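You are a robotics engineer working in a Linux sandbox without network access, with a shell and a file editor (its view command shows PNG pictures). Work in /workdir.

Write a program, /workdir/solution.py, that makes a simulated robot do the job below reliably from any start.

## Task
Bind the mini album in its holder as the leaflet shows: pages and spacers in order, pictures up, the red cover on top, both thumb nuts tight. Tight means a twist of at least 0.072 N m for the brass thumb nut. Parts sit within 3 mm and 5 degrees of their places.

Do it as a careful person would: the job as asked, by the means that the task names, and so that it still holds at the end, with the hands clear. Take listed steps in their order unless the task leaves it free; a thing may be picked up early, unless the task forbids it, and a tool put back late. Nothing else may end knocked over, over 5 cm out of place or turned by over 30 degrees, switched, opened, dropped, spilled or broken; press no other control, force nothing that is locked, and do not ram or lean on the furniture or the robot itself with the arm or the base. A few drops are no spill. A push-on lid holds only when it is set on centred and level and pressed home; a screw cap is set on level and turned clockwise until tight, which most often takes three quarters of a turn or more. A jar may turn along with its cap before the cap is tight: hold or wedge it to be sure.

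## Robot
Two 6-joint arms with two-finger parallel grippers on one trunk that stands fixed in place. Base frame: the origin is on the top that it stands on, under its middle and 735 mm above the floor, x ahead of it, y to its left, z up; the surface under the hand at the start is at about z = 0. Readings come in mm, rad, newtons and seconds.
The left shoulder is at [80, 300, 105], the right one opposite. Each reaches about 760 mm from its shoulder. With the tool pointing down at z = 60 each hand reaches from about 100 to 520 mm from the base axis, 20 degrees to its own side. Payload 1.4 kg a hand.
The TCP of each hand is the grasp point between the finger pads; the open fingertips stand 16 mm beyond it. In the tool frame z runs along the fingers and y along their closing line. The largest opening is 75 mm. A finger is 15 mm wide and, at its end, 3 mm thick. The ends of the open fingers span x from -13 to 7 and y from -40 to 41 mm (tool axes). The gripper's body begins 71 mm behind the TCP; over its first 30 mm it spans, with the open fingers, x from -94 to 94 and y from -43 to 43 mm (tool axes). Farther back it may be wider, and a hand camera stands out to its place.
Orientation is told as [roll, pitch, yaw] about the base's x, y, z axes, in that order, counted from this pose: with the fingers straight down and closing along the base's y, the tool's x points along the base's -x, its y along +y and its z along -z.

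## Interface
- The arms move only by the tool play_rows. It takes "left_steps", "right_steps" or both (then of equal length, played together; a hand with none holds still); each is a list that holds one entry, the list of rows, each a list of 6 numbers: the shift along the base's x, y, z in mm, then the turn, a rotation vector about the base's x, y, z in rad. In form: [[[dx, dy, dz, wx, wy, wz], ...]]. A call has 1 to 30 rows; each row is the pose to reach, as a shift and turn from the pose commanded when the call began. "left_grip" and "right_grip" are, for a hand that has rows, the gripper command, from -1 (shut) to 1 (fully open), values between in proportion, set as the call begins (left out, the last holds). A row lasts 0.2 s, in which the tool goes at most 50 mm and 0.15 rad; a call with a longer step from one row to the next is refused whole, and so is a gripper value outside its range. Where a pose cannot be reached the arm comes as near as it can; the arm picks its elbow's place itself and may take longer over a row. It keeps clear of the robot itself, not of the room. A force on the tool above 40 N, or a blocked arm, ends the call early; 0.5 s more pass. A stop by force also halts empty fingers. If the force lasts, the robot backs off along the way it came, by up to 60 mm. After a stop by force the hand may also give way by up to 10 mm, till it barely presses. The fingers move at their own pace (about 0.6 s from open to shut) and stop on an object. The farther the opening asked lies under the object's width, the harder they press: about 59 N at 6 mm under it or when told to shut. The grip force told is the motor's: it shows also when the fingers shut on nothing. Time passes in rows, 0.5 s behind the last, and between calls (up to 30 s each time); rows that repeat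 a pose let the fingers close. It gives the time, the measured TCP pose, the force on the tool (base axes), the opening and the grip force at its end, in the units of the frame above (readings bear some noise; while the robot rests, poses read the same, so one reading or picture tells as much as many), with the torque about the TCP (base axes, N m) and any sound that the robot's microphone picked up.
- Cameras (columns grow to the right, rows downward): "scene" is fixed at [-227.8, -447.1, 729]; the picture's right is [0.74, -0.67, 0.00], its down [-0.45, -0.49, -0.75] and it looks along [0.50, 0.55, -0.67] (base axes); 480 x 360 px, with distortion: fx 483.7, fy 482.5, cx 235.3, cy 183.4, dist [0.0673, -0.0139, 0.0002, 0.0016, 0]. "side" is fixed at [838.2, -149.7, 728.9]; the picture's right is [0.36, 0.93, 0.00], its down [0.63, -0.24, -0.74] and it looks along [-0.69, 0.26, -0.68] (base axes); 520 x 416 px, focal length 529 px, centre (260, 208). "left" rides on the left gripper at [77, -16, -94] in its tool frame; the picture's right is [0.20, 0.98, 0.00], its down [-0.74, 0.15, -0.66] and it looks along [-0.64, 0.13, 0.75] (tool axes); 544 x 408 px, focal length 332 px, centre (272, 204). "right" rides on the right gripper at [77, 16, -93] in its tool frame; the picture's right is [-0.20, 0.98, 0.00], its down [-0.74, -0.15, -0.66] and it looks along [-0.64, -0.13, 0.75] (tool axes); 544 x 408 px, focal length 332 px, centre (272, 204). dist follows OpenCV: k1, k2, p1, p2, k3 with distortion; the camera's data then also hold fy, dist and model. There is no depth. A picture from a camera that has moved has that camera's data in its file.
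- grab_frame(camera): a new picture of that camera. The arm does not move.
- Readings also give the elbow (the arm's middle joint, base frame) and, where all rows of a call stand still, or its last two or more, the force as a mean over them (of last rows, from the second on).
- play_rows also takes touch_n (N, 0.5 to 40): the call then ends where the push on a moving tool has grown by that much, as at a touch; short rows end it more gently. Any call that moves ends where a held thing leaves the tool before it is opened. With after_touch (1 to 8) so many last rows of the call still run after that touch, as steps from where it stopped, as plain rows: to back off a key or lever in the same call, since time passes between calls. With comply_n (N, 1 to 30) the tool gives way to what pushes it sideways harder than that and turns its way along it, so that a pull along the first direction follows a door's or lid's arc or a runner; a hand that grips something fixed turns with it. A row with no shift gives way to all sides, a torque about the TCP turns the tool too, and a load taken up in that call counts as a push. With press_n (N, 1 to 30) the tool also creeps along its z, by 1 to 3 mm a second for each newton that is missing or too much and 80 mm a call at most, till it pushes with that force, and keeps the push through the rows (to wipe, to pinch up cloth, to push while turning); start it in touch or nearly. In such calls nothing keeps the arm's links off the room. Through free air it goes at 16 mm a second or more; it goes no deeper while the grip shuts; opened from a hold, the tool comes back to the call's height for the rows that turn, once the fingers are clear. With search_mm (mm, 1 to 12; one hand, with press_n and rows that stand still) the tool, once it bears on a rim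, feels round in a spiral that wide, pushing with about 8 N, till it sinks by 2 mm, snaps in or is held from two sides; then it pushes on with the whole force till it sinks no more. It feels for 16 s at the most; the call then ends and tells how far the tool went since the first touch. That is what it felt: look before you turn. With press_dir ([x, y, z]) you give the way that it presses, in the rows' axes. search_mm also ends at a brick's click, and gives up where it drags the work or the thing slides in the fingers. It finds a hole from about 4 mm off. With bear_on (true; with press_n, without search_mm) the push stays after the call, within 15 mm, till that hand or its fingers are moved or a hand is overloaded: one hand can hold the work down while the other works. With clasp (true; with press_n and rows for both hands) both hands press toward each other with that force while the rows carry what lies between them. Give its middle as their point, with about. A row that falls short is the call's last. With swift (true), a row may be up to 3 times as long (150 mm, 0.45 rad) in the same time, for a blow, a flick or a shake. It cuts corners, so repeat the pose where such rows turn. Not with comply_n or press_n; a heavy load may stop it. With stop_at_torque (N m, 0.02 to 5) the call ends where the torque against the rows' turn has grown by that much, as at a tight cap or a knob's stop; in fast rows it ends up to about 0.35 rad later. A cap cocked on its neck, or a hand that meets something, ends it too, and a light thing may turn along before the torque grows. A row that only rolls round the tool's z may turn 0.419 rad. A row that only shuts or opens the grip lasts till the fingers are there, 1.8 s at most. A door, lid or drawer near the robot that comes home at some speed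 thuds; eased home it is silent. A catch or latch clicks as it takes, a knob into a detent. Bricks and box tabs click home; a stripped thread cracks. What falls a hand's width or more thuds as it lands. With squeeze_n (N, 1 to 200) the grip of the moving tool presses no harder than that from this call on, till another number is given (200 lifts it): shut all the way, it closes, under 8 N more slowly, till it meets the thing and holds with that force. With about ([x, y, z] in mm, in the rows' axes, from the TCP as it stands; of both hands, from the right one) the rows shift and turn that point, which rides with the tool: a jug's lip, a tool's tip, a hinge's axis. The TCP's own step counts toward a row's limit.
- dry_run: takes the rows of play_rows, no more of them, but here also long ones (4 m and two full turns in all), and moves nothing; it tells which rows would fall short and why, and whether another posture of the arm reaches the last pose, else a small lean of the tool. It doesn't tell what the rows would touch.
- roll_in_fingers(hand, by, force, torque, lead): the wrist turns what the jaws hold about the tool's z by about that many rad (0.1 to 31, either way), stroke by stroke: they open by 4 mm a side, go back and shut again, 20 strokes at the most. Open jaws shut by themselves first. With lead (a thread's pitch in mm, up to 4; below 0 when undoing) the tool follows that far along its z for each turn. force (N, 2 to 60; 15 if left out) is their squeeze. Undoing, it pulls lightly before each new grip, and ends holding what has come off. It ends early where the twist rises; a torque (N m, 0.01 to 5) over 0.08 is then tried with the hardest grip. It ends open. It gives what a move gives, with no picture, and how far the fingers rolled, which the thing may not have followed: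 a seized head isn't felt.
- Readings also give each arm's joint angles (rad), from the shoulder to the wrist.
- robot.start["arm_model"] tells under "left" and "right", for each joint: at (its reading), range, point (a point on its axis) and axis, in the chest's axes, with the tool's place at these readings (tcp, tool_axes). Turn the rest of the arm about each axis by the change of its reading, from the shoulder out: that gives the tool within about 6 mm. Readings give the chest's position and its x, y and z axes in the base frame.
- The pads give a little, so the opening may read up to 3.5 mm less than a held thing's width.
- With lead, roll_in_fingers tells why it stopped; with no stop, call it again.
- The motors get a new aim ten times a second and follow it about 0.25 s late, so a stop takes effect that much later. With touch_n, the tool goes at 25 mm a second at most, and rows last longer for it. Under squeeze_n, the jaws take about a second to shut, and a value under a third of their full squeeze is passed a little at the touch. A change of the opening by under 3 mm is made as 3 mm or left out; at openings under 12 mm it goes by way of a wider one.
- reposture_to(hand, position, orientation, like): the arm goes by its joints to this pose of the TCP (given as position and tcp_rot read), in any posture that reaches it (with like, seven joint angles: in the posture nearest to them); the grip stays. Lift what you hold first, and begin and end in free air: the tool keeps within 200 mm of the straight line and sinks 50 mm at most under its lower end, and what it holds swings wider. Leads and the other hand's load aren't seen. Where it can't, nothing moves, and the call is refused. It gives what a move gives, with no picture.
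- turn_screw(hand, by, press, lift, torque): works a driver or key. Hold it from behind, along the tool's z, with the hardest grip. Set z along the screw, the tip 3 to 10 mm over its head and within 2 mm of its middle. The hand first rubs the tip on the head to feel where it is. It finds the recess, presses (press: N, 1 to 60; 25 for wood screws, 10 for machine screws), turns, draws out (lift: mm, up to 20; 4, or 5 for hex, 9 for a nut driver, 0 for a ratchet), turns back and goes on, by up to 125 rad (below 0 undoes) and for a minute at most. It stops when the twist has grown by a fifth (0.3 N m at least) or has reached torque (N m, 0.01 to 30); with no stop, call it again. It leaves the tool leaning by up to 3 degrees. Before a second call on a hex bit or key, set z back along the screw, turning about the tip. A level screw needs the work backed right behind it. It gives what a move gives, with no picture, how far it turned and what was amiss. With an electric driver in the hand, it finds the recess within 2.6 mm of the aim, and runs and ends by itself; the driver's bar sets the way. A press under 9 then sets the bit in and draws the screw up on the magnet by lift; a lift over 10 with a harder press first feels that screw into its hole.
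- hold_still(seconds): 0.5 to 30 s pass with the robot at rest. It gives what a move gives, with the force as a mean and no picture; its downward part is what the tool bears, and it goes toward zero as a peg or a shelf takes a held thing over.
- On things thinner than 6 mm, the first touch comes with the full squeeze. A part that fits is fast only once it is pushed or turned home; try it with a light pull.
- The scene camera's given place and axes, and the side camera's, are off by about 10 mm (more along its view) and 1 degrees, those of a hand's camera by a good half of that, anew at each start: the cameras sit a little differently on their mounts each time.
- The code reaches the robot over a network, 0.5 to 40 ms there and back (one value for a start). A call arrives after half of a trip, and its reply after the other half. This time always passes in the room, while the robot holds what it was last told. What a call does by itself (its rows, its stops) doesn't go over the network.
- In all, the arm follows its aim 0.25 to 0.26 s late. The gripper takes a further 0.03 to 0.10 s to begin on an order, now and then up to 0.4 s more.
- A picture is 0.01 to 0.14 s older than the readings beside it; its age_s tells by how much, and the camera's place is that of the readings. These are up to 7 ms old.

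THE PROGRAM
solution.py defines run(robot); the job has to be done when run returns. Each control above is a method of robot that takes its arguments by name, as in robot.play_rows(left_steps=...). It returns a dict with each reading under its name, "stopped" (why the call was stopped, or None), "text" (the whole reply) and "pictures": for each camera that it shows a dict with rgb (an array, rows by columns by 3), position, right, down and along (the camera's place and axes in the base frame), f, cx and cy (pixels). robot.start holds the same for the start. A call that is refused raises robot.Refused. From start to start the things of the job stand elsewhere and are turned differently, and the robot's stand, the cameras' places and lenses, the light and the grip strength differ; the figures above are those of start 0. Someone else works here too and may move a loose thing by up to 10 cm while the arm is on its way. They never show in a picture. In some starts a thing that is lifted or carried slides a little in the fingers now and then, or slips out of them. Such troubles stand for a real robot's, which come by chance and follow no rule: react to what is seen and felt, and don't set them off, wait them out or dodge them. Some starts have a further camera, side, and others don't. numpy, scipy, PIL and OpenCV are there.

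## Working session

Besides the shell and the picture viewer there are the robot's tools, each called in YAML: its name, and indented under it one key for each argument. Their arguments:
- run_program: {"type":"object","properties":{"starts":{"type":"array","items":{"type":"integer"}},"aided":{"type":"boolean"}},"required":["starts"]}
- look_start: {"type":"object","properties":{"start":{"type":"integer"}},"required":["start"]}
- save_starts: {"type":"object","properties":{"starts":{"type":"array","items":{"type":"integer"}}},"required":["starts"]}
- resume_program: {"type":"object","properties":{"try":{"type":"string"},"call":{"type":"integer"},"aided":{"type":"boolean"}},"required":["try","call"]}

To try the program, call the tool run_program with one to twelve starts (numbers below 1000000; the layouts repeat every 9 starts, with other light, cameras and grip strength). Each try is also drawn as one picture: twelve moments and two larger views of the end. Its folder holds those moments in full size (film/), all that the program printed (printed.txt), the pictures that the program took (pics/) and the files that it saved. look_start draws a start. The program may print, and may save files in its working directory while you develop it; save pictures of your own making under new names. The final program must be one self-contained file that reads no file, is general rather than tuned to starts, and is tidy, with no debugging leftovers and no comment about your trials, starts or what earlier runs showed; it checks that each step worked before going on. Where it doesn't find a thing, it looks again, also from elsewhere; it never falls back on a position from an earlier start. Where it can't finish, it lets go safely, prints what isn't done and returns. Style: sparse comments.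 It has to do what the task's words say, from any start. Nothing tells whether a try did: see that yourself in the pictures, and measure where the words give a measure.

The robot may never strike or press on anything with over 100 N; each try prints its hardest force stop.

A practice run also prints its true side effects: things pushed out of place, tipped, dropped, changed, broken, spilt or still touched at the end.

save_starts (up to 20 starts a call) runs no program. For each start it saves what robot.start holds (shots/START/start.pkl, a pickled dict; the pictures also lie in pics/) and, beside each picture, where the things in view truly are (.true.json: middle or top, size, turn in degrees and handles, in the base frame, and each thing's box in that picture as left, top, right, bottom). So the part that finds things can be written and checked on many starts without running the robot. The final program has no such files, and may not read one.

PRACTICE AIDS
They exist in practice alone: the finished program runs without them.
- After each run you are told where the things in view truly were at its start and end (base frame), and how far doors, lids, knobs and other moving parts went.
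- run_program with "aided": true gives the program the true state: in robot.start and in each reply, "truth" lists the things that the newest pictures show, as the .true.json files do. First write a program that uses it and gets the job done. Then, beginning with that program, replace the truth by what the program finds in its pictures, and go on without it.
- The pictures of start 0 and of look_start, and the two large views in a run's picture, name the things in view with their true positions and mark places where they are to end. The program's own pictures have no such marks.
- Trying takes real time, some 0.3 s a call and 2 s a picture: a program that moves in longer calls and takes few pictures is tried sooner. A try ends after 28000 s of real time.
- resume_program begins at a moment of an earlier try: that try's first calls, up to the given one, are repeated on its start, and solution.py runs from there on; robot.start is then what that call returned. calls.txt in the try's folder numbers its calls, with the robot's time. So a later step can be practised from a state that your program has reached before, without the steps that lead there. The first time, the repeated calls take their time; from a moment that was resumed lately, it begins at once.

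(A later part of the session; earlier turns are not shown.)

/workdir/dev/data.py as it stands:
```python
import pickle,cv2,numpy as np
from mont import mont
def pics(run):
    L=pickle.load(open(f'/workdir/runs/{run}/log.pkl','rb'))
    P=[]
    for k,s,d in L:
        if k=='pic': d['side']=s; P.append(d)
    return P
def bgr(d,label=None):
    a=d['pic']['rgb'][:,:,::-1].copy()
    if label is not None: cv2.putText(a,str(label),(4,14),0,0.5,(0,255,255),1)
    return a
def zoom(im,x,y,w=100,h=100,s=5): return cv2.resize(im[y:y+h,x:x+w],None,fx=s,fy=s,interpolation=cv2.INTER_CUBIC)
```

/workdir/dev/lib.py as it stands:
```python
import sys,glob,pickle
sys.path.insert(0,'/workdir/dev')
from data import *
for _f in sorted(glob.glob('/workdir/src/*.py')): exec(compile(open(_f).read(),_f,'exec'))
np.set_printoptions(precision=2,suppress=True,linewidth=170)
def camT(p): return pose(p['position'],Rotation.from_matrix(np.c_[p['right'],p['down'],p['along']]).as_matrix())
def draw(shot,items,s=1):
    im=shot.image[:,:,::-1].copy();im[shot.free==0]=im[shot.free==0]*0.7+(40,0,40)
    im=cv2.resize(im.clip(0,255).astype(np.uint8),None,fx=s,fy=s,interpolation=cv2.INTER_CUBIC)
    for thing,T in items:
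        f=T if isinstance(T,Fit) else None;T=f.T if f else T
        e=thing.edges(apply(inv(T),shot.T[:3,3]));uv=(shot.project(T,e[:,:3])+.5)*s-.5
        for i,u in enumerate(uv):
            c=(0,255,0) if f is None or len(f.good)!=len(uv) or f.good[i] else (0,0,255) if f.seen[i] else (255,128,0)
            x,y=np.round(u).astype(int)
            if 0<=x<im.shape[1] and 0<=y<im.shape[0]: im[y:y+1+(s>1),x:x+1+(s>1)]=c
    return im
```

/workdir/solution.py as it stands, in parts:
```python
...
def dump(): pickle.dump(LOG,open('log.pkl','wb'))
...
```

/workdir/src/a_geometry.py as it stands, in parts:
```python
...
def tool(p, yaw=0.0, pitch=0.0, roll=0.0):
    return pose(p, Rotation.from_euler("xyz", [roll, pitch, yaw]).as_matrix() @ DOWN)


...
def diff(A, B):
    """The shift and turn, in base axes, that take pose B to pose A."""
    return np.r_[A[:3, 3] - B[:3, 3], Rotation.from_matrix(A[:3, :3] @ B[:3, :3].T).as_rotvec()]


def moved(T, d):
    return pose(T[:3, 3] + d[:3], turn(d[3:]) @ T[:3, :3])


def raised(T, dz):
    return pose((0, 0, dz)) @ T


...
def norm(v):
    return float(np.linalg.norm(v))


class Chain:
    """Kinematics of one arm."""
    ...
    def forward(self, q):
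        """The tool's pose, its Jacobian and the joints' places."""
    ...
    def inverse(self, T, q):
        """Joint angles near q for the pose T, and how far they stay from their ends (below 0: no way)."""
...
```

View /workdir/tmp/a.png

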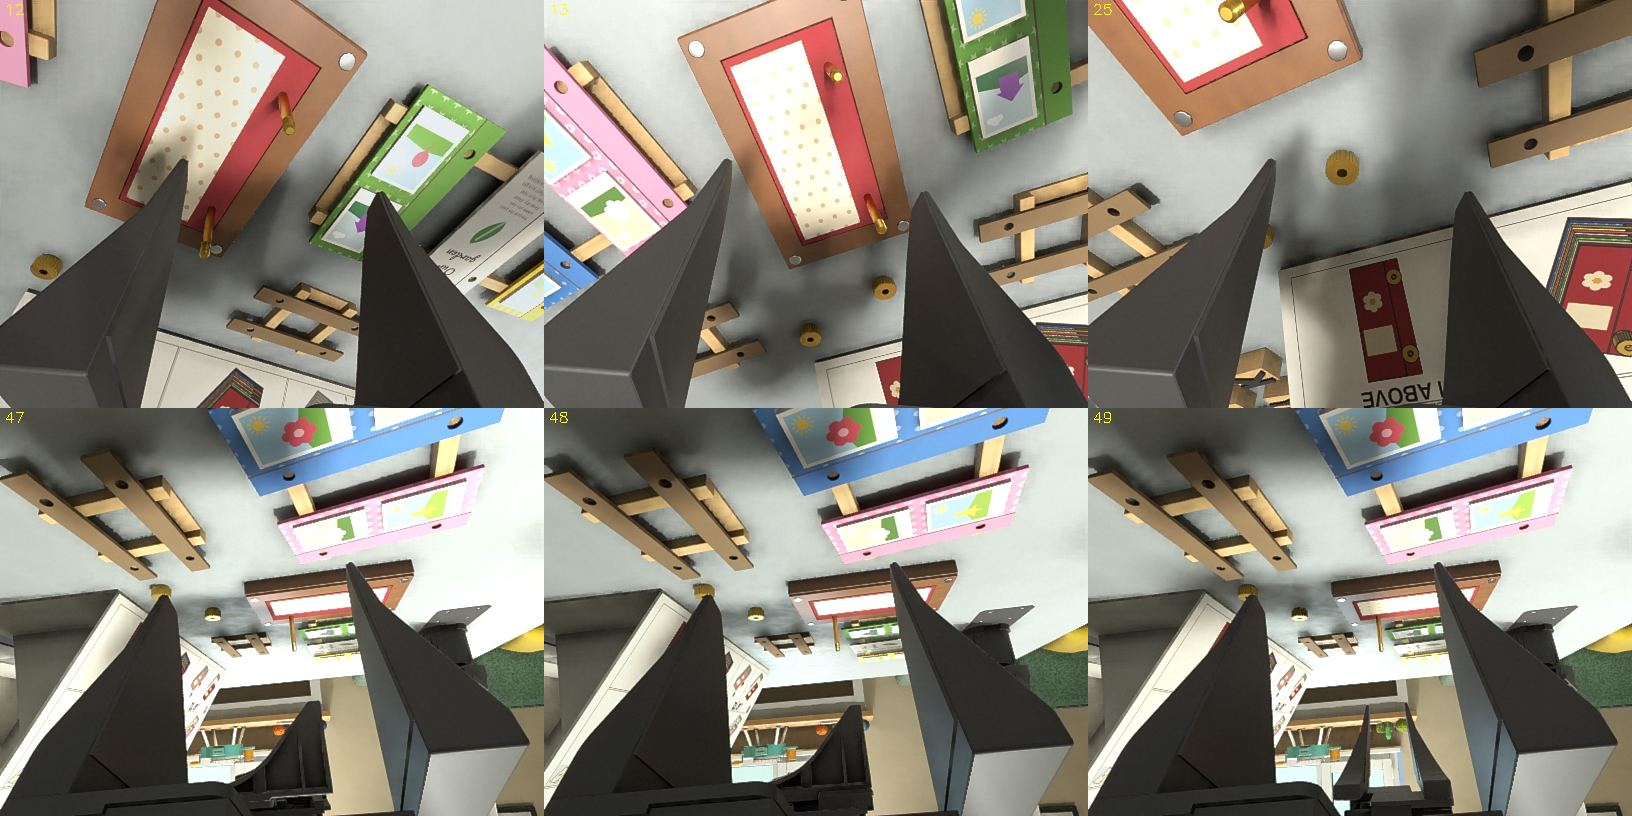

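```bash
cd /workdir && cat runs/005_start0/solution.py | sed -n '/^def run/,$p'; cat runs/005_start0/printed.txt | head -90
```

```text
def run(robot):
    L=Arm(robot,'left')
    pickle.dump(robot.start,open('start.pkl','wb'))
    def rec(tag,row,r): LOG.append((tag,row,{k:v for k,v in r.items() if k not in('pictures','truth')}))
    def rows(tag,rs,**kw):
        r=L.rows(rs,**kw); rec(tag,rs,r); return r
    rows('go',[[-20*(i+1),-25*(i+1),-4*(i+1),0,0,0] for i in range(8)])
    for t in (0.5,1,2,5):
        r=robot.hold_still(seconds=t); rec('hold',t,r)
    for ax in range(6):
        st=1.0 if ax<3 else 0.005
        for sg,n in ((1,10),(-1,20),(1,10)):
            for i in range(n):
                v=[0]*6; v[ax]=sg*st
                rows('ax%d'%ax,[v])
    for t in (0.5,1,2,5):
        r=robot.hold_still(seconds=t); rec('hold',t,r)
    dump()
```

```bash
cd /workdir && cat > dev/v2.py <<'E'
from lib import *
L=pickle.load(open('runs/005_start0/log.pkl','rb'))
st=pickle.load(open('runs/005_start0/start.pkl','rb'));ch=Chain(st,'left')
def TT(r): a=r['left_tcp_rot'];return tool(r['left_position'],a[2],a[1],a[0])
cmd=TT(st);q=np.array(st['left_joint angles'])[ch.used]
np.set_printoptions(precision=1)
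for i,(tag,row,r) in enumerate(L[:85]):
    if tag!='hold': cmd=moved(cmd,np.array(row[-1],float))
    qc=ch.inverse(cmd,q)[0];qm=ch.inverse(TT(r),q)[0]
    if i<45 or i%2: print(tag,r['time_s'],(qc-qm)*1000,'|',diff(TT(r),cmd)[:3],(qm-q)*1000)
    q=qm
E
python3 dev/v2.py
```

```text
go 2.2 [  2.2 -14.1  11.3 -10.5  11.2  30.3] | [-0.5  0.1 -0.4] [ 727.1 -298.4  519.2 -220.7  -13.8  699.2]
hold 3.2 [ -0.3 -13.6   9.1  -6.7  10.1   7.7] | [-0.7 -1.4 -0.9] [ 2.5 -0.5  2.2 -3.8  1.1 22.6]
hold 4.7 [ -0.3 -13.2   8.2  -6.3  10.1   7.7] | [-0.8 -1.3 -1. ] [-0.  -0.5  0.9 -0.5  0.  -0. ]
hold 7.2 [ -0.3 -12.6   7.6  -6.2  10.1   7.8] | [-0.9 -1.2 -1. ] [-0.  -0.5  0.6 -0.1  0.  -0. ]
hold 12.7 [ -0.2 -11.7   5.7  -5.2  10.1   7.8] | [-1.1 -1.  -1.2] [-0.  -0.9  1.9 -0.9  0.  -0. ]
ax0 13.5 [ -2.5 -10.9   5.3  -7.   11.4   5.6] | [-2.1 -1.3 -1. ] [ 0.   2.  -2.7  2.2 -1.3 -0. ]
ax0 14.2 [-1.5 -7.1 -0.4 -5.2 11.4  3.5] | [-2.7 -0.5 -1.3] [-3.2 -1.1  2.4 -1.4  0.  -0.2]
ax0 14.9 [-3.  -5.9 -1.4 -7.4 10.6  2.1] | [-3.5 -0.2 -1.2] [-0.7  1.6 -2.1  2.6  0.8 -0.8]
ax0 15.7 [-4.7 -1.9 -6.3 -4.4 11.4  0.3] | [-4.4 -0.3 -1.3] [-0.4 -1.3  1.7 -2.5 -0.8 -0.4]
ax0 16.4 [-7.  -0.  -8.4 -5.5  9.9 -1.9] | [-5.3 -0.1 -1.3] [ 0.1  1.  -1.1  1.5  1.5  0.1]
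ax0 17.1 [ -7.8   2.6 -12.2  -4.2   9.9  -4.7] | [-6.   0.1 -1.5] [-1.4  0.2  0.6 -0.8 -0.   0.6]
ax0 17.9 [ -5.7   6.  -14.9  -4.9   9.9  -5.6] | [-6.2  1.  -1.2] [-4.3 -0.6 -0.5  1.2  0.  -1.3]
ax0 18.6 [ -7.1   7.7 -11.6  -5.1  10.8  -7.2] | [-5.9 -0.1  0. ] [-0.7  1.1 -6.6  0.7 -1.  -0.6]
ax0 19.3 [ -6.4  11.2 -15.3  -2.8  10.2  -8.5] | [-6.   0.3  0. ] [-2.8 -0.7  0.5 -1.9  0.6 -0.8]
ax0 20.1 [-5.  13.3 -9.6 -2.8 11.4 -7.1] | [-4.6 -0.6  1.8] [-3.6  0.7 -9.   0.6 -1.1 -3.5]
ax0 20.8 [-3.6 11.4 -6.6 -2.5 10.  -5.7] | [-3.5 -0.7  1.9] [ 0.7 -0.9  0.3 -0.9  1.3  0.7]
ax0 21.5 [-2.6  8.5 -2.8 -3.3 10.  -4.8] | [-2.7 -1.   2. ] [ 1.2  0.1 -0.5  0.4  0.   1.2]
ax0 22.2 [-2.5  5.9 -1.  -2.6 10.  -2.6] | [-2.2 -1.3  1.7] [ 2.  -0.2  1.5 -1.2  0.   0. ]
ax0 23.0 [-1.5  3.   2.8 -3.5 10.   0.4] | [-1.4 -1.5  1.8] [ 1.1  0.1 -0.6  0.4 -0.  -0.9]
ax0 23.7 [ 0.  -0.   6.2 -4.  10.   1.9] | [-0.5 -1.7  1.8] [ 0.7  0.2 -0.2  0.   0.   0.7]
ax0 24.4 [ 2.2 -2.8  9.4 -4.4 10.1  4. ] | [ 0.5 -1.7  1.8] [0. 0. 0. 0. 0. 0.]
ax0 25.2 [ 4.2 -5.3 12.3 -4.8 10.1  6. ] | [ 1.4 -1.7  1.8] [ 0.2 -0.3  0.3 -0.   0.   0.2]
ax0 25.9 [ 4.8 -7.7 11.4 -4.4  9.9  6.7] | [ 1.4 -1.4  1. ] [ 1.5 -0.5  4.1 -0.8  0.2  1.5]
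ax0 26.6 [  7.3 -10.1  11.6  -5.8  10.4   9.2] | [ 1.6 -0.7  0.5] [-0.2 -0.4  3.   1.  -0.5 -0.3]
ax0 27.4 [  7.2 -12.7  11.4  -5.8  10.3  10.1] | [ 1.5 -0.6 -0.2] [ 2.4 -0.1  3.3 -0.4  0.2  1.3]
ax0 28.1 [  7.1 -15.3  14.4  -6.1  10.3  10. ] | [ 2.  -1.1 -0.2] [ 2.3 -0.2  0.2 -0.1 -0.   2.3]
ax0 28.8 [  7.2 -18.1  16.8  -7.8  10.9  10.2] | [ 2.1 -1.3 -0.3] [ 2.1  0.   0.7  1.3 -0.6  2.1]
ax0 29.6 [  7.3 -17.1  10.4  -7.4  11.4  10.3] | [ 0.8 -0.2 -1.4] [ 2.2 -3.8  9.5 -0.8 -0.5  2.1]
ax0 30.3 [  7.5 -18.3  12.5  -8.3  11.5  10.6] | [ 1.1 -0.4 -1.2] [ 2.  -1.6  1.   0.5 -0.   2. ]
ax0 31.0 [  7.5 -20.5  14.3 -10.7  10.    9.6] | [ 1.2 -0.2 -1.3] [ 2.3 -0.6  1.2  2.   1.5  3.2]
ax0 31.8 [  7.6 -20.1  13.   -9.7  10.    9.7] | [ 1.1 -0.1 -1.5] [ 2.2 -3.1  4.4 -1.3 -0.   2.2]
ax0 32.5 [  6.3 -21.4  14.8 -10.2  10.1   9.4] | [ 1.1 -0.6 -1.4] [ 3.6 -1.4  1.2  0.1 -0.   2.6]
ax0 33.2 [  6.5 -23.7  17.4 -10.5  10.1   9.6] | [ 1.6 -1.  -1.4] [ 2.1 -0.4  0.4 -0.1 -0.   2.1]
ax0 33.9 [  6.6 -23.3  16.4  -9.9  10.1   9.7] | [ 1.5 -0.9 -1.5] [ 2.2 -3.2  4.  -0.9 -0.   2.2]
ax0 34.7 [  7.  -19.8  12.5  -9.4  10.2  10.1] | [ 0.9 -0.2 -1.5] [ 2.  -6.1  6.9 -0.9 -0.   2. ]
ax0 35.4 [  4.5 -17.5   9.9  -9.8   9.4   7.6] | [-0.1 -0.1 -1.5] [ 0.2  0.4 -0.4  0.7  0.7  0.1]
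ax0 36.1 [  2.6 -14.8   6.6  -9.1   9.4   5.8] | [-1.   0.  -1.6] [-0.5  0.1  0.3 -0.4  0.  -0.5]
ax0 36.9 [  2.6 -13.4   4.6 -10.   10.8   4.8] | [-1.7  0.3 -1.6] [-2.3  1.3 -1.1  1.3 -1.4 -1.3]
ax0 37.6 [  1.2 -11.1   2.5 -10.1  10.8   1.4] | [-2.4  0.3 -1.5] [-0.9  0.5 -0.9  0.4 -0.   1.1]
ax0 38.3 [-1.8 -7.  -1.7 -8.5  9.4 -1.7] | [-3.4  0.3 -1.5] [ 0.8 -1.4  1.1 -1.3  1.4  0.8]
ax0 39.1 [-3.6 -4.3 -4.8 -8.1  9.4 -3.5] | [-4.3  0.4 -1.5] [-0.5  0.  -0.   0.   0.  -0.5]
ax0 39.8 [-4.  -1.7 -8.1 -7.3  9.4 -5.9] | [-4.9  0.7 -1.6] [-1.9  0.1  0.2 -0.4 -0.   0.1]
ax0 40.5 [ -5.3   0.9 -11.5  -6.6   9.4  -7.2] | [-5.7  0.9 -1.7] [-0.9  0.1  0.3 -0.4  0.  -0.9]
ax0 41.2 [ -6.9   3.4 -14.3  -6.2   9.3  -8.7] | [-6.5  1.  -1.7] [-0.7  0.3 -0.3  0.1  0.  -0.7]
ax0 42.0 [ -3.5   6.  -16.8  -6.3   9.3  -7.3] | [-6.3  2.1 -1.6] [-5.7  0.2 -0.6  0.5  0.1 -3.7]
ax1 42.7 [ -4.8   3.8 -14.   -6.3  10.   -8.7] | [-6.1  1.2 -1.5] [-1.1 -0.4  0.  -0.3 -0.7 -1.1]
ax1 44.2 [-2.6 -1.  -8.5 -7.1  9.9 -6.5] | [-4.7  0.8 -1.5] [-6.9 -0.4  0.4  0.1  0.1 -6.9]
ax1 45.6 [-3.6 -6.5 -2.3 -7.8  9.8 -7.5] | [-3.8 -0.4 -1.5] [-0.5  0.  -0.   0.   0.  -0.5]
ax1 47.1 [ -8.5  -9.4   1.7  -6.7   9.2 -12.4] | [-3.7 -2.3 -1.4] [-0.  -0.1 -0.3  0.4 -0.  -0. ]
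ax1 48.6 [ -8.1 -14.5   7.   -7.    9.1 -10. ] | [-2.6 -3.  -1.5] [-0.7  0.3 -0.4  0.1  0.  -2.7]
ax1 50.0 [ -3.6 -15.4   7.6  -4.6   8.5  -5.5] | [-1.1 -2.4 -1.7] [ 0.3  0.9 -0.6 -0.3  0.  -1.7]
ax1 51.5 [ -1.6 -10.5   2.5  -4.5   8.5  -1.5] | [-1.7 -1.  -1.6] [ 2.6  0.  -0.4  0.4 -0.   0.6]
ax1 52.9 [ 2.5 -6.  -2.5 -4.   8.5  2.5] | [-1.8  0.7 -1.6] [ 1.2  0.2 -0.2 -0.  -0.   1.2]
ax1 54.4 [ 6.6 -0.9 -8.3 -3.5  8.5  7.7] | [-2.   2.6 -1.6] [ 0.   0.1  0.3 -0.4  0.   0. ]
ax1 55.9 [  8.7   4.9 -14.8  -2.1   9.3  11.8] | [-2.7  4.  -1.6] [ 1.7 -0.5  0.5 -0.7 -0.7 -0.3]
ax1 57.3 [ 12.1   9.8 -16.2  -1.5   9.5  15.1] | [-2.1  4.8 -0.7] [ 0.2  0.2 -0.6  0.4  0.   0.2]
ax1 58.8 [  9.5  12.5 -18.8  -1.3   9.6  12.5] | [-3.1  4.7 -0.6] [ 5.8  2.2 -2.9  0.5 -0.   5.8]
ax1 60.2 [ 11.2  13.3 -15.3  -1.5   9.8  14.1] | [-2.   4.4  0.4] [ 0.9  5.3 -3.2  0.7  0.1  0.8]
ax1 61.7 [  8.6  14.8 -16.4   1.    9.9  11.4] | [-2.3  3.6  0.5] [ 5.7  2.8 -0.4 -2.5  0.   3.7]
ax1 63.2 [  6.9  14.4 -18.3   0.6   9.8   9.8] | [-3.1  3.7  0. ] [ 5.5  5.1 -3.4  1.1  0.1  3.4]
ax1 64.6 [  5.7  13.  -17.5   1.3   9.8   8.6] | [-3.1  3.2 -0.2] [ 0.   0.5 -0.6  0.1  0.   0. ]
ax1 66.1 [  2.1   8.2 -11.5   0.1   9.8   5. ] | [-2.9  1.5 -0.1] [-0.5  0.  -0.   0.   0.  -0.5]
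ax1 67.6 [ 0.1  4.1 -6.3 -0.2  9.1 -0. ] | [-2.3  0.1  0. ] [-0.7 -0.8  0.7 -0.7  0.7  0.3]
ax1 69.0 [-3.4  0.7  0.2 -1.8  9.2 -5.5] | [-2.  -1.7  0.6] [-1.2 -1.9 -0.1  0.5 -0.   0.9]
ax1 70.5 [-6.6 -4.1  5.7 -2.5  9.1 -8.7] | [-1.7 -3.3  0.6] [-1.2 -0.2  0.2  0.  -0.  -1.2]
```

```bash
cd /workdir && cat > dev/rec.py <<'E'


import pickle, traceback
class Recorder:
    def __init__(s,robot):
        s.robot=robot; s.start=robot.start; s.Refused=robot.Refused; s.log=[('start',{},robot.start)]
    def __getattr__(s,name):
        f=getattr(s.robot,name)
        def call(**kw):
            try: r=f(**kw)
            except s.Refused as e:
                s.log.append((name,kw,('refused',str(e)))); raise
            s.log.append((name,kw,r)); return r
        return call
    def note(s,tag,**kw): s.log.append(('note',tag,kw))
_run=run
def run(robot):
    global REC
    REC=Recorder(robot)
    try: _run(REC)
    except Exception: print(traceback.format_exc())
    finally: pickle.dump(REC.log,open('log.pkl','wb'))
E
cat > dev/build.py <<'E'
import sys,glob
# build.py final | dev | path/to/experiment.py
mode=sys.argv[1]
t=''.join(open(f).read() for f in sorted(glob.glob('/workdir/src/*.py')))
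if mode=='final': t=''.join(l for l in t.splitlines(True) if not l.rstrip().endswith('# DEV'))
else:
    if mode!='dev': t+='\n\n'+open(mode).read()
    t+=open('/workdir/dev/rec.py').read()
open('/workdir/solution.py','w').write(t)
compile(t,'solution.py','exec');print(len(t.splitlines()),'lines')
E
cat > dev/e_hop.py <<'E'
np.set_printoptions(precision=1,suppress=True,linewidth=170)
class A0:
    def __init__(s,robot,side):
        s.robot=robot; s.side=side; s.chain=Chain(robot.start,side); s.take(robot.start); s.cmd=s.T.copy()
    def take(s,r):
        a=r[s.side+'_tcp_rot']; s.T=tool(r[s.side+'_position'],a[2],a[1],a[0]); s.q=np.array(r[s.side+'_joint angles'])[s.chain.used]
    def play(s,path,**kw):
        r=s.robot.play_rows(**{s.side+'_steps':[[diff(T,s.cmd).tolist() for T in path]]},**kw); s.take(r); s.cmd=path[-1]
        if r['stopped'] or 'out of reach' in r['text']: print('!!',r['stopped'],r['text'][:200])
    def go(s,T):
        d=diff(T,s.cmd); n=int(max(1,math.ceil(norm(d[:3])/35),math.ceil(norm(d[3:])/.12)))
        s.play([moved(s.cmd,d*(i+1)/n) for i in range(n)]+[T])
def run(robot):
    rng=np.random.default_rng(0)
    for side,sg,p in(('left',1,(205,85,85)),('right',-1,(205,80,80))):
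        A=A0(robot,side); A.go(tool([330,sg*300,125])); A.go(tool([p[0],p[1]+sg*60,100])); A.go(tool(p))
        J=A.chain.forward(A.q)[1]; up=np.linalg.solve(J,[0,0,1,0,0,0]); print(side,'q',A.q*57.3,'up mrad/mm',up*1000)
        sgn=np.where(np.abs(up)>2e-4,np.sign(up),1)
        for name,amp,n in(('a',1,1),('b',1,3),('c',1.4,2),('d',1,8)):
            back=J@(sgn*np.array([.032,.05,.045,.032,.032,.035])*amp); print(name,'back',back*[1,1,1,1e3,1e3,1e3])
            E=[]
            for trial in range(4):
                goal=moved(tool(p),np.r_[rng.uniform(-3,3,3),rng.uniform(-.02,.02,3)]); C=goal; row=[]
                for it in range(5):
                    A.play([moved(C,back*.5),moved(C,back),moved(C,back)]+[moved(C,back*(1-(i+1)/n)) for i in range(n)]+[C])
                    e=diff(A.T,goal); row.append(e*[1,1,1,1e3,1e3,1e3]); 
                    if name=='b': robot.grab_frame(camera=side)
                    if it<4: C=moved(C,-e)
                T0=A.T; desc=[]
                for k in range(3):
                    A.play([raised(C,-3*(k+1))]); desc.append(diff(A.T,T0)[[0,1,2,5]]*[1,1,1,1e3])
                print('  ',[round(norm(e[:2]),1) for e in row],row[-1],'down',*desc); E.append(row)
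            print(name,'rms after 1st',np.sqrt((np.array(E)[:,1:]**2).mean((0,1))))
        A.go(tool([p[0],p[1]+sg*60,100])); A.go(tool([300,sg*330,125]))
E
python3 dev/build.py dev/e_hop.py
```

```text
446 lines
```

run_program:
  starts: [0]
  aided: true

```text
start 0: the program ran to its end; ended at 414 s after 306 calls; force stops 0; side effects: none; picture: runs/007_start0/film.png
truly, at the start (base frame, mm): blue album page middle [227.0, -127.0, 12.0], turned -79.0 degrees; chipboard spacer middle [344.0, 234.0, 11.0], turned -1.0 degrees; yellow album page middle [203.0, 377.0, 12.0], turned -85.0 degrees; chipboard spacer middle [346.0, -73.0, 11.0], turned 4.0 degrees; pink album page middle [210.0, -41.0, 12.0], turned -79.0 degrees; chipboard spacer middle [390.0, 233.0, 11.0], turned -1.0 degrees; green album page middle [218.0, 202.0, 12.0], turned -85.0 degrees; chipboard spacer middle [392.0, -70.0, 11.0], turned 4.0 degrees; white title page middle [210.0, 289.0, 11.0], turned -85.0 degrees; album front cover middle [244.0, -214.0, 11.0], turned -79.0 degrees; brass thumb nut middle [369.0, 99.0, 6.0], turned -97.0 degrees; brass thumb nut middle [396.0, 29.0, 6.0], turned -103.0 degrees; spacer rest middle [367.0, 233.0, 5.0], turned -1.0 degrees; album leaflet middle [538.0, 226.0, 133.0], turned -92.0 degrees; letter t type block middle [549.0, -223.0, 12.0], turned 3.0 degrees; wood furniture strip middle [492.0, -155.0, 6.0], turned 90.0 degrees
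truly, at the end (base frame, mm): blue album page middle [227.0, -127.0, 12.0], turned -79.0 degrees; chipboard spacer middle [344.0, 234.0, 11.0], turned -1.0 degrees; yellow album page middle [203.0, 377.0, 12.0], turned -85.0 degrees; chipboard spacer middle [346.0, -73.0, 11.0], turned 4.0 degrees; pink album page middle [210.0, -41.0, 12.0], turned -79.0 degrees; chipboard spacer middle [390.0, 233.0, 11.0], turned -1.0 degrees; green album page middle [218.0, 202.0, 12.0], turned -85.0 degrees; chipboard spacer middle [392.0, -70.0, 11.0], turned 4.0 degrees; white title page middle [210.0, 289.0, 11.0], turned -85.0 degrees; album front cover middle [244.0, -214.0, 11.0], turned -79.0 degrees; brass thumb nut middle [369.0, 99.0, 6.0], turned -97.0 degrees; brass thumb nut middle [396.0, 29.0, 6.0], turned -103.0 degrees; page rest middle [210.0, 289.0, 5.0], turned -85.0 degrees; spacer rest middle [367.0, 233.0, 5.0], turned -1.0 degrees; page rest middle [227.0, -127.0, 5.0], turned -79.0 degrees; album leaflet middle [538.0, 226.0, 133.0], turned -92.0 degrees
p mrad/mm [-0. -0. -4.  4. -0. -0.]
a back [ -6.5   5.6  -9.4 -47.3 -11.9  -3.4]
   [2.0, 1.4, 1.3, 0.7, 1.5] [ 1.4  0.4  2.  -1.  -6.3 -0.3] down [-0.2  0.1 -3.1  1. ] [-0.5 -0.4 -7.5  1. ] [-0.3 -0.3 -9.2  1. ]
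   [0.6, 0.5, 0.9, 1.3, 1.6] [-1.4  0.7  1.4  1.5  0.3  1.8] down [ 0.4  0.5 -1.3  0. ] [ 0.1  0.1 -5.7  2. ] [ 0.1 -0.1 -8.3  2. ]
   [3.7, 3.1, 1.7, 2.2, 0.9] [-0.1  0.9 -0.1  1.9 -1.6 -1.6] down [ 0.   0.6 -1.2  2. ] [-0.4  0.9 -2.2  2. ] [-0.2  0.7 -4.8  1.9]
   [1.4, 0.7, 0.4, 1.8, 2.6] [-2.5  0.2 -0.1  6.6  7.4  3.3] down [ 0.2  0.  -0.3  1.9] [ 0.3  0.1 -0.7  1.8] [ 0.3  0.2 -1.   1.7]
a rms after 1st [1.3 0.9 1.9 4.4 3.  2.1]
b back [ -6.5   5.6  -9.4 -47.3 -11.9  -3.4]
   [2.5, 1.9, 0.3, 0.1, 1.9] [-1.6 -1.1  1.5  0.5  4.6  1.3] down [ 0.4  0.8 -0.9  0. ] [ 0.7  0.7 -2.1  0.1] [ 0.7  0.7 -2.4  0.1]
   [2.1, 1.2, 1.1, 0.9, 0.9] [-0.2  0.8 -0.3  3.5  3.5 -2.2] down [ 0.2  0.  -2.4  2. ] [ 0.2 -0.6 -5.5  2. ] [ 0.3 -0.3 -7.6  2. ]
   [0.9, 0.4, 0.5, 0.8, 2.0] [-1.7  1.1 -4.3 -3.6  3.2  0. ] down [ 0.3 -0.9 -0.8 -0. ] [ 0.5 -0.6 -2.9  1.9] [ 0.7 -1.2 -6.4 -0.1]
   [0.3, 0.2, 1.1, 1.2, 1.2] [-0.6 -1.1 -2.6 -5.5 10.1  2.3] down [ 0.3  0.3 -2.6  2.9] [-0.5 -0.8 -6.4  3. ] [ 0.   0.  -7.6  2.9]
b rms after 1st [0.9 0.7 2.6 5.2 4.3 2.2]
c back [ -9.2   7.8 -13.1 -66.3 -16.6  -4.8]
   [2.6, 0.6, 0.2, 1.6, 3.7] [ 3.7 -0.6 -0.3 -3.9  3.4 -8.2] down [-1.  -1.2 -2.1  2. ] [-1.9 -2.6 -6.1  2. ] [-1.7 -2.7 -9.7  2. ]
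   [5.2, 1.8, 2.1, 1.5, 1.7] [-1.1  1.3  0.3  5.9 -2.9 -4. ] down [ 0.1  0.6 -1.3  1.1] [ 0.2  1.7 -4.1  1.1] [ 0.4  1.4 -5.4  1.1]
   [4.2, 2.7, 2.2, 2.3, 1.4] [-1.4  0.3  0.7  5.6  0.8  4.8] down [-0.5 -0.2 -2.1  1. ] [-0.7 -0.7 -6.   2. ] [-0.8 -0.3 -8.6  2. ]
   [1.6, 0.9, 0.7, 1.5, 0.3] [-0.3 -0.1 -0.4  2.7  0.2 -0.5] down [ 0.5  0.4 -1.7  3. ] [ 0.9 -0.5 -3.7  5. ] [ 0.6 -1.  -7.4  3. ]
c rms after 1st [1.5 1.1 1.2 8.  4.5 3.5]
d back [ -6.5   5.6  -9.4 -47.3 -11.9  -3.4]
   [1.2, 1.8, 0.5, 0.9, 0.9] [ 0.9 -0.2 -1.3 -3.8  0.3 -3.3] down [-0.1  0.5 -1.6  0. ] [-0.7 -0.6 -7.2 -0. ] [ -0.4  -0.8 -10.3  -3. ]
   [1.0, 1.6, 0.9, 1.0, 1.9] [-1.9  0.1  0.8 -2.4 -1.   7. ] down [ 0.5  0.  -2.2 -0. ] [ 0.5  0.4 -4.5  1. ] [ 0.8  1.1 -6.5 -0.1]
   [1.9, 0.6, 1.0, 1.2, 0.8] [-0.2 -0.8 -0.4  2.3  5.3 -2.7] down [ 0.  -0.3 -1.8  0. ] [-0.4 -1.2 -6.   1.1] [ 0.1 -0.5 -8.6  2. ]
   [1.9, 0.3, 1.0, 1.3, 0.7] [-0.7 -0.1  1.7  6.9  3.2  1.1] down [ 0.5  0.5 -0.9  0. ] [ 0.5  0.4 -4.5 -2. ] [ 0.6  0.3 -7.5 -2. ]
d rms after 1st [0.9 0.7 1.5 4.4 3.2 4.6]
```

```bash
cd /workdir && head -30 runs/007_start0/printed.txt | cut -c1-150; cat > dev/v3.py <<'E'
from lib import *
L=pickle.load(open('runs/007_start0/log.pkl','rb'));st=L[0][2]
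np.set_printoptions(precision=1)
side='left';ch=Chain(st,side)
def TT(r): a=r[side+'_tcp_rot'];return tool(r[side+'_position'],a[2],a[1],a[0])
cmd=TT(st);q=np.array(st[side+'_joint angles'])[ch.used];n=0
for name,kw,r in L[1:]:
    if name!='play_rows' or side+'_steps' not in kw: continue
    rows=kw[side+'_steps'][0];cmd=moved(cmd,np.array(rows[-1]))
    qc=ch.inverse(cmd,q)[0];qm=ch.inverse(TT(r),q)[0];qr=np.array(r[side+'_joint angles'])[ch.used]
    n+=1
    if 35<n<52 or 100<n<117: print(len(rows),(qc-qm)*1000,'|',qr*1000,(qm-qr)*1000,r[side+'_ft_force'])
    q=qm
E
python3 dev/v3.py
```

```text
left q [ 48.5   3.  110.5  67.   89.5  47.7] up mrad/mm [-0.  -0.6 -3.3  4.  -0.   0. ]
a back [  1.2  -7.   21.2 -25.5 -65.7   2.7]
   [0.9, 0.8, 1.5, 1.3, 1.1] [ 1.1 -0.   0.3  2.2  1.3  1.6] down [-0.1 -1.  -3.1 -2. ] [ 0.  -0.9 -6.3 -4. ] [ 1.1 -1.6 -8.4 -4. ]
   [2.0, 3.8, 4.1, 1.3, 1.1] [ 0.4  1.   0.9 -3.3 -0.7 -8.2] down [ 0.1 -0.5 -3.8 -0. ] [ 0.1 -0.4 -6.  -0. ] [ -0.8   0.4 -10.2  -0. ]
   [0.8, 2.2, 2.6, 1.1, 2.7] [-2.6  0.6 -0.3 -1.   1.5 -5.5] down [ 0.2 -0.8 -2.1  0. ] [ 0.6 -1.3 -4.8 -2. ] [ 0.5 -1.2 -8.2 -2. ]
   [1.1, 2.3, 1.3, 2.0, 2.1] [-2.  -0.7 -2.6  1.   0.1 -3.8] down [ 1.  -0.7 -2.4 -3. ] [ 1.9 -1.5 -4.9 -4. ] [ 2.9 -2.6 -6.8 -4. ]
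a rms after 1st [1.3 1.7 1.2 3.  2.1 3.7]
b back [  1.2  -7.   21.2 -25.5 -65.7   2.7]
   [1.0, 1.8, 1.9, 2.4, 2.2] [ 1.1  1.9  1.1 -3.3 -0.4  0.9] down [-0.6  0.5 -3.3 -2. ] [-0.5  0.2 -5.4 -2. ] [-0.5  0.3 -9.4 -2. ]
   [0.9, 1.3, 1.1, 0.9, 0.9] [-0.7 -0.5 -0.9  3.2  5.9  2.6] down [ 0.1 -0.3 -2.5  0. ] [ 0.8  0.6 -5.4  1. ] [ 0.8  0.1 -9.6  1. ]
   [1.1, 1.4, 1.5, 2.1, 2.4] [ 0.9 -2.2  1.9 -8.3 -2.8  0.1] down [-0.6  0.4 -2.6  0. ] [ 1.1  0.4 -4.7 -0. ] [ 0.5  1.4 -8.4  0. ]
   [0.9, 2.1, 1.2, 2.7, 1.3] [ 1.2 -0.5  0.2  5.4 -3.   0.2] down [-0.2  0.1 -2.3  0. ] [-0.2  0.3 -5.2 -0. ] [ 0.1 -0.2 -8.3  0. ]
b rms after 1st [1.  1.5 1.4 4.5 3.5 2.1]
c back [  1.7  -9.8  29.7 -35.7 -92.    3.8]
   [1.1, 2.1, 1.5, 1.4, 1.6] [ 1.6 -0.3  0.7 -1.5 -0.9 -1.2] down [ 0.6 -0.6 -1.6  0. ] [ 0.2 -0.2 -5.   0. ] [ 0.5 -0.6 -8.1  0. ]
   [2.2, 1.0, 1.9, 3.5, 1.7] [-0.  -1.7  1.3 -2.  -3.3  4. ] down [ 0.5 -0.3 -1.9 -2. ] [ 0.7 -0.1 -4.8 -2. ] [ 1.  -0.7 -8.1 -2. ]
   [2.4, 1.3, 1.5, 1.0, 2.0] [ 1.6 -1.2 -0.6 -0.2 -0.9  2.1] down [ 0.1 -0.2 -2.  -0. ] [ 0.1  0.  -4.6 -2. ] [-0.2  0.  -7.5 -2. ]
   [1.9, 2.5, 0.7, 2.0, 0.6] [ 0.6 -0.1 -0.7 -1.2 -1.3  2. ] down [ 0.9 -0.8 -1.2 -3. ] [ 0.5  0.1 -4.8 -3. ] [ 0.5 -0.3 -7.2 -3. ]
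c rms after 1st [1.2 1.3 1.  2.7 2.2 2.3]
d back [  1.2  -7.   21.2 -25.5 -65.7   2.7]
   [1.8, 0.9, 0.6, 1.1, 0.6] [ 0.6  0.1  0.3 -0.1  4.2  1.2] down [-1.3  1.  -3.7 -0. ] [-0.7  0.6 -6.   0. ] [ -1.4   1.3 -10.1  -0. ]
   [1.6, 0.4, 0.7, 1.1, 1.4] [ 1.4  0.1  0.8 -6.9 -1.2 -1.4] down [ 0.2 -0.5 -3.1 -0. ] [-0.3  0.4 -6.  -0. ] [-0.1  0.2 -8.2  0. ]
   [0.6, 1.4, 1.7, 1.6, 0.3] [-0.2  0.2  1.2  1.8 -3.5 -4. ] down [-0.1  0.3 -3.   0. ] [-0.2  0.2 -5.3  0. ] [-0.1  0.4 -9.4  0. ]
   [1.2, 0.6, 1.2, 1.3, 1.0] [-0.2 -1.  -0.9  2.3 -0.1  0.5] down [ 0.3 -0.8 -1.8  0. ] [ 0.5 -0.7 -5.2 -0. ] [ 0.8 -1.1 -7.3  0. ]
d rms after 1st [0.7 0.8 0.8 3.6 3.5 2.8]
right q [63.8 34.3 69.5 75.4 89.6 63.3] up mrad/mm [-0. -0. -4.  4. -0. -0.]
a back [ -6.5   5.6  -9.4 -47.3 -11.9  -3.4]
   [2.0, 1.4, 1.3, 0.7, 1.5] [ 1.4  0.4  2.  -1.  -6.3 -0.3] down [-0.2  0.1 -3.1  1. ] [-0.5 -0.4 -7.5  1. ] [-0.3 -0.3 -9.2  1. ]
   [0.6, 0.5, 0.9, 1.3, 1.6] [-1.4  0.7  1.4  1.5  0.3  1.8] down [ 0.4  0.5 -1.3  0. ] [ 0.1  0.1 -5.7  2. ] [ 0.1 -0.1 -8.3  2. ]
   [3.7, 3.1, 1.7, 2.2, 0.9] [-0.1  0.9 -0.1  1.9 -1.6 -1.6] down [ 0.   0.6 -1.2  2. ] [-0.4  0.9 -2.2  2. ] [-0.2  0.7 -4.8  1.9]
7 [-11.4  14.3  12.4 -12.9 -15.9 -15.5] | [ 864.   72. 1873. 1203. 1593.  874.] [ 0.1 -0.9  0.1 -0.   0.8  0.4] [-0.7, -0.8, 0.9]
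7 [ -3.8   9.8  12.1  -9.9 -12.9  -5. ] | [ 846.   91. 1885. 1187. 1576.  848.] [-0.5 -0.1 -0.   0.3 -0.9  0.5] [-1.1, 0.0, 1.2]
7 [ -6.6  15.3   2.4  -4.3  -9.5 -12.6] | [ 855.   80. 1895. 1183. 1574.  866.] [ 0.5 -0.2  0.4  1.4  0.3  0.5] [-0.5, -1.0, 1.7]
7 [-12.1   8.5  12.   -6.3 -12.9 -19.1] | [ 859.   93. 1874. 1192. 1583.  866.] [-0.6 -0.8  1.8  0.2 -1.6 -0.5] [-1.0, -0.6, 0.5]
7 [ -3.8  14.5  10.2  -7.6 -11.1 -11.7] | [ 845.   79. 1888. 1190. 1576.  852.] [-0.6  0.6 -0.8  1.4  0.1 -0.6] [-0.3, -0.4, 1.2]
1 [ -4.4  17.2   6.   -6.2 -11.1 -10.3] | [ 845.   80. 1901. 1178. 1576.  850.] [ 0.  -1.   0.2  0.1  0.1  0.1] [-0.7, -0.8, 2.2]
1 [ -5.   19.6   7.4  -7.2 -11.3 -10.9] | [ 845.   80. 1908. 1168. 1576.  850.] [ 0.6 -1.2  1.4 -0.8  0.3  0.6] [-0.5, 0.5, 0.9]
1 [ -4.6  16.9   6.   -5.8 -11.1 -10.5] | [ 845.   84. 1920. 1154. 1576.  852.] [ 0.2 -0.   0.3 -0.   0.1 -1.7] [-0.7, -0.2, 0.9]
7 [ -2.7  18.4   6.2  -9.1 -10.3  -5.2] | [ 855.   63. 1904. 1166. 1587.  850.] [-0.5 -1.   0.3  1.1 -0.8 -0.5] [-0.7, -0.9, 1.4]
7 [ -2.2  16.6  11.9 -11.8 -13.2  -7.5] | [ 852.   84. 1904. 1161. 1578.  845.] [-0.5 -1.2  0.2 -0.2  1.   1.6] [-0.5, 0.0, 2.1]
7 [ -6.4  15.9  13.4 -11.9 -14.  -10.3] | [ 855.   82. 1908. 1159. 1576.  846.] [ 1.  -0.7  1.  -0.9  0.8  1.1] [-1.7, 0.0, 0.9]
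7 [ -9.8  14.5  13.8 -10.3 -14.8 -12.3] | [ 855.   84. 1908. 1157. 1576.  846.] [ 0.2 -2.3  2.1 -0.5  0.8  0.3] [-0.8, 0.1, 1.3]
7 [-11.3   8.7  15.4 -12.4 -12.4 -16.4] | [ 853.   87. 1908. 1161. 1574.  848.] [ 0.3 -0.7  0.9 -0.9 -0.5  0.3] [-1.0, -1.2, 1.2]
1 [-10.1   9.6  16.3 -12.6  -9.7 -15.2] | [ 852.   87. 1918. 1148. 1571.  846.] [ 0.2  0.7 -0.5  0.4 -0.2  1.2] [-0.2, -1.0, 1.6]
1 [ -5.8  12.9  13.3 -10.8  -9.1 -11.9] | [ 848.   87. 1930. 1134. 1569.  845.] [-0.2  0.  -0.2  0.6  1.3 -1.1] [-0.6, -0.7, 0.4]
1 [ -7.3   8.8  12.8  -8.3  -9.7 -13.4] | [ 848.   94. 1939. 1121. 1569.  845.] [ 1.3 -0.2  0.6 -0.8  1.8  0.3] [-1.3, 0.0, 1.5]
12 [ -7.5  15.5   5.4  -4.7 -12.  -10.1] | [ 836.   54. 1934. 1154. 1564.  857.] [ 0.3 -0.1  1.5 -1.  -1.7  0.4] [-0.3, -1.2, 1.8]
12 [ -5.1  19.1   6.8  -9.6  -9.1 -11.8] | [ 838.   52. 1925. 1162. 1564.  862.] [-1.6  0.9  1.5  1.  -1.7 -1.5] [-0.4, -0.1, 1.7]
12 [ -8.2  15.8   9.   -7.6 -14.6 -16.1] | [ 841.   61. 1925. 1155. 1571.  862.] [ 0.9 -0.9  0.3  1.2 -0.2  1. ] [-0.3, -0.8, 1.7]
12 [ -4.6  12.5  13.2 -11.  -11.4 -13.7] | [ 836.   61. 1923. 1161. 1562.  857.] [-0.8 -1.   0.8  0.5  0.1 -0.7] [-0.2, -0.1, 1.7]
1 [ -5.4  14.4   7.7 -11.7 -11.1 -14.5] | [ 836.   61. 1939. 1150. 1562.  857.] [ 0.1 -0.6 -0.2  0.2 -0.2  0.1] [-0.5, -0.4, 1.6]
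1 [ -4.6  17.2   8.2 -10.  -10.7 -13.7] | [ 836.   61. 1946. 1138. 1562.  857.] [-0.8 -0.9  1.9 -1.5 -0.6 -0.7] [-0.7, -0.2, 2.6]
1 [ -5.9  16.9   3.8  -9.  -12.6 -15. ] | [ 836.   65. 1960. 1124. 1562.  857.] [ 0.5 -2.   1.6 -0.4  1.3  0.5] [-0.6, -0.9, 1.7]
12 [-12.3  17.6   6.1  -6.9 -12.2 -14.7] | [ 853.   54. 1897. 1173. 1581.  867.] [ 0.6  0.8  1.  -0.3  1.1  0.5] [-0.3, -0.5, 2.3]
12 [-12.9  19.    3.8  -5.2 -15.5 -15.1] | [ 841.   73. 1902. 1166. 1573.  852.] [ 1.3 -1.4  3.8 -1.6  0.7  1.3] [-1.2, 0.3, 1.3]
12 [ -7.9  11.6   9.9 -10.5 -11.  -14.7] | [ 836.   80. 1897. 1173. 1564.  852.] [ 0.4 -0.2  1.1 -1.9  1.4  0.4] [-0.6, 0.7, 0.9]
12 [-13.7  13.3   7.2 -10.6 -16.1 -20. ] | [ 846.   70. 1908. 1166. 1573.  857.] [ 1.1  0.6 -1.1 -0.1  2.   1.2] [-1.0, -0.7, 1.6]
12 [ -7.6  15.9   7.6  -7.6 -12.4 -12.6] | [ 836.   72. 1902. 1162. 1566.  845.] [-0.6 -2.2  1.7  0.9  0.2  0.5] [-0.2, -0.8, 1.3]
1 [ -7.3  10.4  12.5 -11.1 -10.7 -12.3] | [ 836.   77. 1909. 1154. 1566.  845.] [-0.9  0.5 -0.5  0.5 -1.5  0.2] [-0.1, -0.5, 2.1]
1 [ -6.5  14.5   8.5 -11.2 -10.7 -11.5] | [ 836.   77. 1920. 1143. 1566.  845.] [-1.7 -1.3  2.1 -0.3 -1.5 -0.6] [0.3, -0.5, 1.3]
1 [ -6.6  16.9   9.5 -11.7 -10.9 -11.6] | [ 836.   77. 1930. 1133. 1566.  845.] [-1.7 -1.2  0.6 -1.7 -1.3 -0.6] [-2.1, -0.2, 1.2]
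12 [ -9.5  19.6   3.9  -5.6 -14.1 -16.3] | [ 869.   44. 1909. 1175. 1607.  885.] [ 0.6 -1.7  0.8 -0.2  0.9  0.6] [-0.3, -0.8, 1.2]
```

```bash
cd /workdir && cat > dev/v3.py <<'E'
from lib import *
L=pickle.load(open('runs/007_start0/log.pkl','rb'));st=L[0][2]
np.set_printoptions(precision=2)
for side in('left','right'):
  ch=Chain(st,side)
  def TT(r): a=r[side+'_tcp_rot'];return tool(r[side+'_position'],a[2],a[1],a[0])
  cmd=TT(st);q=np.array(st[side+'_joint angles'])[ch.used];n=0;D=[]
  for name,kw,r in L[1:]:
    if name!='play_rows' or side+'_steps' not in kw: continue
    rows=kw[side+'_steps'][0];cmd=moved(cmd,np.array(rows[-1]))
    qc=ch.inverse(cmd,q)[0];qm=ch.inverse(TT(r),q)[0];qr=np.array(r[side+'_joint angles'])[ch.used]
    D.append(np.r_[len(rows),(qc-qr)*1000,diff(TT(r),cmd)*[1,1,1,1e3,1e3,1e3],cmd[:3,3],diff(TT(r),ch.forward(qr)[0])*[1,1,1,1e3,1e3,1e3]]);q=qm
  D=np.array(D)[3:-2]
  for k in (5,7,6,12):
    d=D[D[:,0]==k];print(side,k,len(d),'mean',d[:,1:7].mean(0),'std',d[:,1:7].std(0),'cart',d[:,7:13].std(0))
  d=np.vstack([D[D[:,0]==k]-D[D[:,0]==k].mean(0) for k in (5,7,6,12)])
  print(np.corrcoef(d[:,1:7].T));print('lag1',[round(np.corrcoef(d[1:,i],d[:-1,i])[0,1],2) for i in range(7,13)],'read-vs-fk',d[:,16:].std(0))
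  print(D[D[:,0]==12][:,[13,14,15,7,8,9]])
print(r['text'])
E
python3 dev/v3.py
```

```text
left 5 20 mean [ -5.12  16.71   8.98 -11.44 -11.7  -10.23] std [5.17 4.78 5.54 3.72 1.66 4.71] cart [1.28 1.26 0.95 2.32 1.49 2.46]
left 7 20 mean [ -7.63  13.29  12.07 -10.5  -12.29 -12.39] std [3.26 3.28 4.11 3.56 1.91 4.25] cart [0.66 1.07 0.93 2.74 2.43 1.73]
left 6 20 mean [-11.28   8.34  10.67  -9.33 -14.51 -16.12] std [3.33 3.53 4.89 3.39 1.6  3.73] cart [0.85 1.01 0.82 2.02 1.49 1.39]
left 12 20 mean [ -9.08  15.21   8.48  -7.22 -12.79 -13.4 ] std [2.02 2.37 2.46 2.65 2.01 2.82] cart [0.6  0.5  0.58 2.41 2.25 2.7 ]
[[ 1.    0.19 -0.04 -0.16  0.21  0.82]
 [ 0.19  1.   -0.62  0.08  0.23  0.19]
 [-0.04 -0.62  1.   -0.64 -0.17 -0.11]
 [-0.16  0.08 -0.64  1.    0.08 -0.11]
 [ 0.21  0.23 -0.17  0.08  1.    0.13]
 [ 0.82  0.19 -0.11 -0.11  0.13  1.  ]]
lag1 [np.float64(0.29), np.float64(0.13), np.float64(0.09), np.float64(-0.06), np.float64(-0.02), np.float64(0.08)] read-vs-fk [0.25 0.22 0.2  0.86 1.05 0.97]
[[204.64  87.73  85.     0.86  -1.53   5.6 ]
 [203.78  89.26  79.4    0.42  -0.76   4.5 ]
 [204.23  88.48  80.5    0.07  -0.28   5.9 ]
 [204.57  88.01  79.1    0.83  -1.11   5.4 ]
 [203.81  88.84  79.6    1.39  -1.04   5.7 ]
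 [207.69  84.76  86.55  -0.89  -1.36   5.35]
 [208.59  86.12  81.19  -0.69  -1.02   5.01]
 [208.38  85.78  81.54   0.02  -0.98   4.86]
 [207.67  85.74  81.69  -1.07  -0.94   4.51]
 [208.77  85.7   82.03   0.33  -0.8    5.27]
 [204.49  86.41  86.27  -0.19  -0.61   5.23]
 [204.68  87.01  81.03   0.12  -2.01   5.07]
 [204.36  88.42  81.2    0.54  -0.32   5.5 ]
 [203.95  86.73  80.77   0.15  -1.83   4.83]
 [204.34  88.23  81.43  -0.04  -1.63   6.07]
 [207.56  87.81  82.09  -0.06  -1.21   3.81]
 [207.63  89.02  78.28  -0.13  -1.82   5.32]
 [207.69  89.62  76.76   1.01  -1.42   5.84]
 [206.56  89.23  76.25   0.24  -0.33   4.95]
 [207.32  88.14  77.14   0.08  -1.34   4.06]]
right 5 20 mean [ -5.57 -20.98   4.    -2.    -8.53  -9.66] std [1.7  4.95 6.59 5.29 4.   1.92] cart [0.83 1.2  1.9  5.53 2.51 1.76]
right 7 20 mean [ -5.69 -22.49   5.97  -4.61 -10.88 -11.01] std [1.94 6.45 5.82 4.79 4.1  2.09] cart [0.68 0.71 2.48 6.73 3.16 1.5 ]
right 6 20 mean [ -6.32 -23.42   6.55   3.77  -1.95 -11.61] std [3.61 5.39 7.34 8.76 5.41 3.04] cart [ 1.41  2.57  1.21 11.66  3.1   2.3 ]
right 12 20 mean [ -6.82 -31.81  18.87 -11.85 -11.6   -9.38] std [1.77 3.96 6.74 4.78 2.77 2.41] cart [0.62 0.73 1.1  3.15 2.52 2.42]
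[[ 1.   -0.   -0.03 -0.31 -0.07  0.61]
 [-0.    1.   -0.57  0.42  0.4  -0.03]
 [-0.03 -0.57  1.   -0.65 -0.24  0.01]
 [-0.31  0.42 -0.65  1.    0.59 -0.25]
 [-0.07  0.4  -0.24  0.59  1.   -0.02]
 [ 0.61 -0.03  0.01 -0.25 -0.02  1.  ]]
lag1 [np.float64(0.22), np.float64(0.66), np.float64(0.4), np.float64(0.66), np.float64(0.11), np.float64(-0.18)] read-vs-fk [0.26 0.23 0.24 1.04 0.86 1.03]
[[207.29  80.06  79.07  -1.09  -0.56  -8.97]
 [208.38  80.63  88.03  -0.58   1.17  -9.53]
 [207.86  78.89  88.6   -1.06   1.11  -8.3 ]
 [208.35  78.96  87.36  -0.75   1.94  -5.76]
 [208.04  78.12  84.83   0.16   1.78  -7.03]
 [207.28  81.87  81.01  -0.38   0.93  -5.81]
 [207.66  80.95  86.81  -1.86   1.65  -8.21]
 [209.14  80.22  89.22  -1.14   1.08  -8.22]
 [208.42  80.8   89.23  -0.12   1.    -9.63]
 [207.4   80.87  90.64  -2.     1.13  -8.84]
 [207.16  78.48  77.85  -0.56   1.82  -7.95]
 [207.73  76.67  85.79  -0.73   1.23  -8.89]
 [207.89  77.25  86.74   0.01   1.95  -8.54]
 [207.16  76.53  86.39  -0.06   3.17  -7.09]
 [207.22  75.31  84.94  -0.22   2.39  -7.54]
 [204.37  82.46  80.37  -0.67   1.74  -8.87]
 [205.05  80.72  89.24  -0.45   1.48  -8.74]
 [204.82  80.98  89.11   0.58   1.32  -6.81]
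 [203.79  81.15  87.17  -0.29   2.25  -9.27]
 [204.67  80.21  89.64  -0.97   2.19  -7.54]]
time_s: 413.8
left_position: [302.7, 329.3, 126.7]
left_tcp_rot: [0.007, -0.004, 0.003]
left_ft_force: [-0.5, 0.2, 0.2]
left_wrist_torque: [0.04, -0.04, 0.05]
left_finger_gap: 75.1
left_gripper_force: 0.0
left_joint angles: [-0.099, 0.058, 0.0, 1.759, 1.321, 1.578, -0.094]
left_elbow: [94.9, 303.1, 369.1]
right_position: [299.0, -330.2, 123.8]
right_tcp_rot: [-0.01, -0.007, -0.012]
right_ft_force: [-2.9, 1.1, -1.8]
right_wrist_torque: [-0.02, -0.02, -0.04]
right_finger_gap: 75.1
right_gripper_force: 0.0
right_joint angles: [-0.103, 0.04, 0.0, 1.787, 1.306, 1.58, -0.091]
right_elbow: [89.9, -302.9, 369.1]
right joints allow a turn about the tool's z of: [2.269, -2.094]
chest position: [0.1, -0.1, 105.0]
chest axes: [[1.0, 0.0, 0.0], [0.0, 1.0, 0.0], [0.0, 0.0, 1.0]]
```

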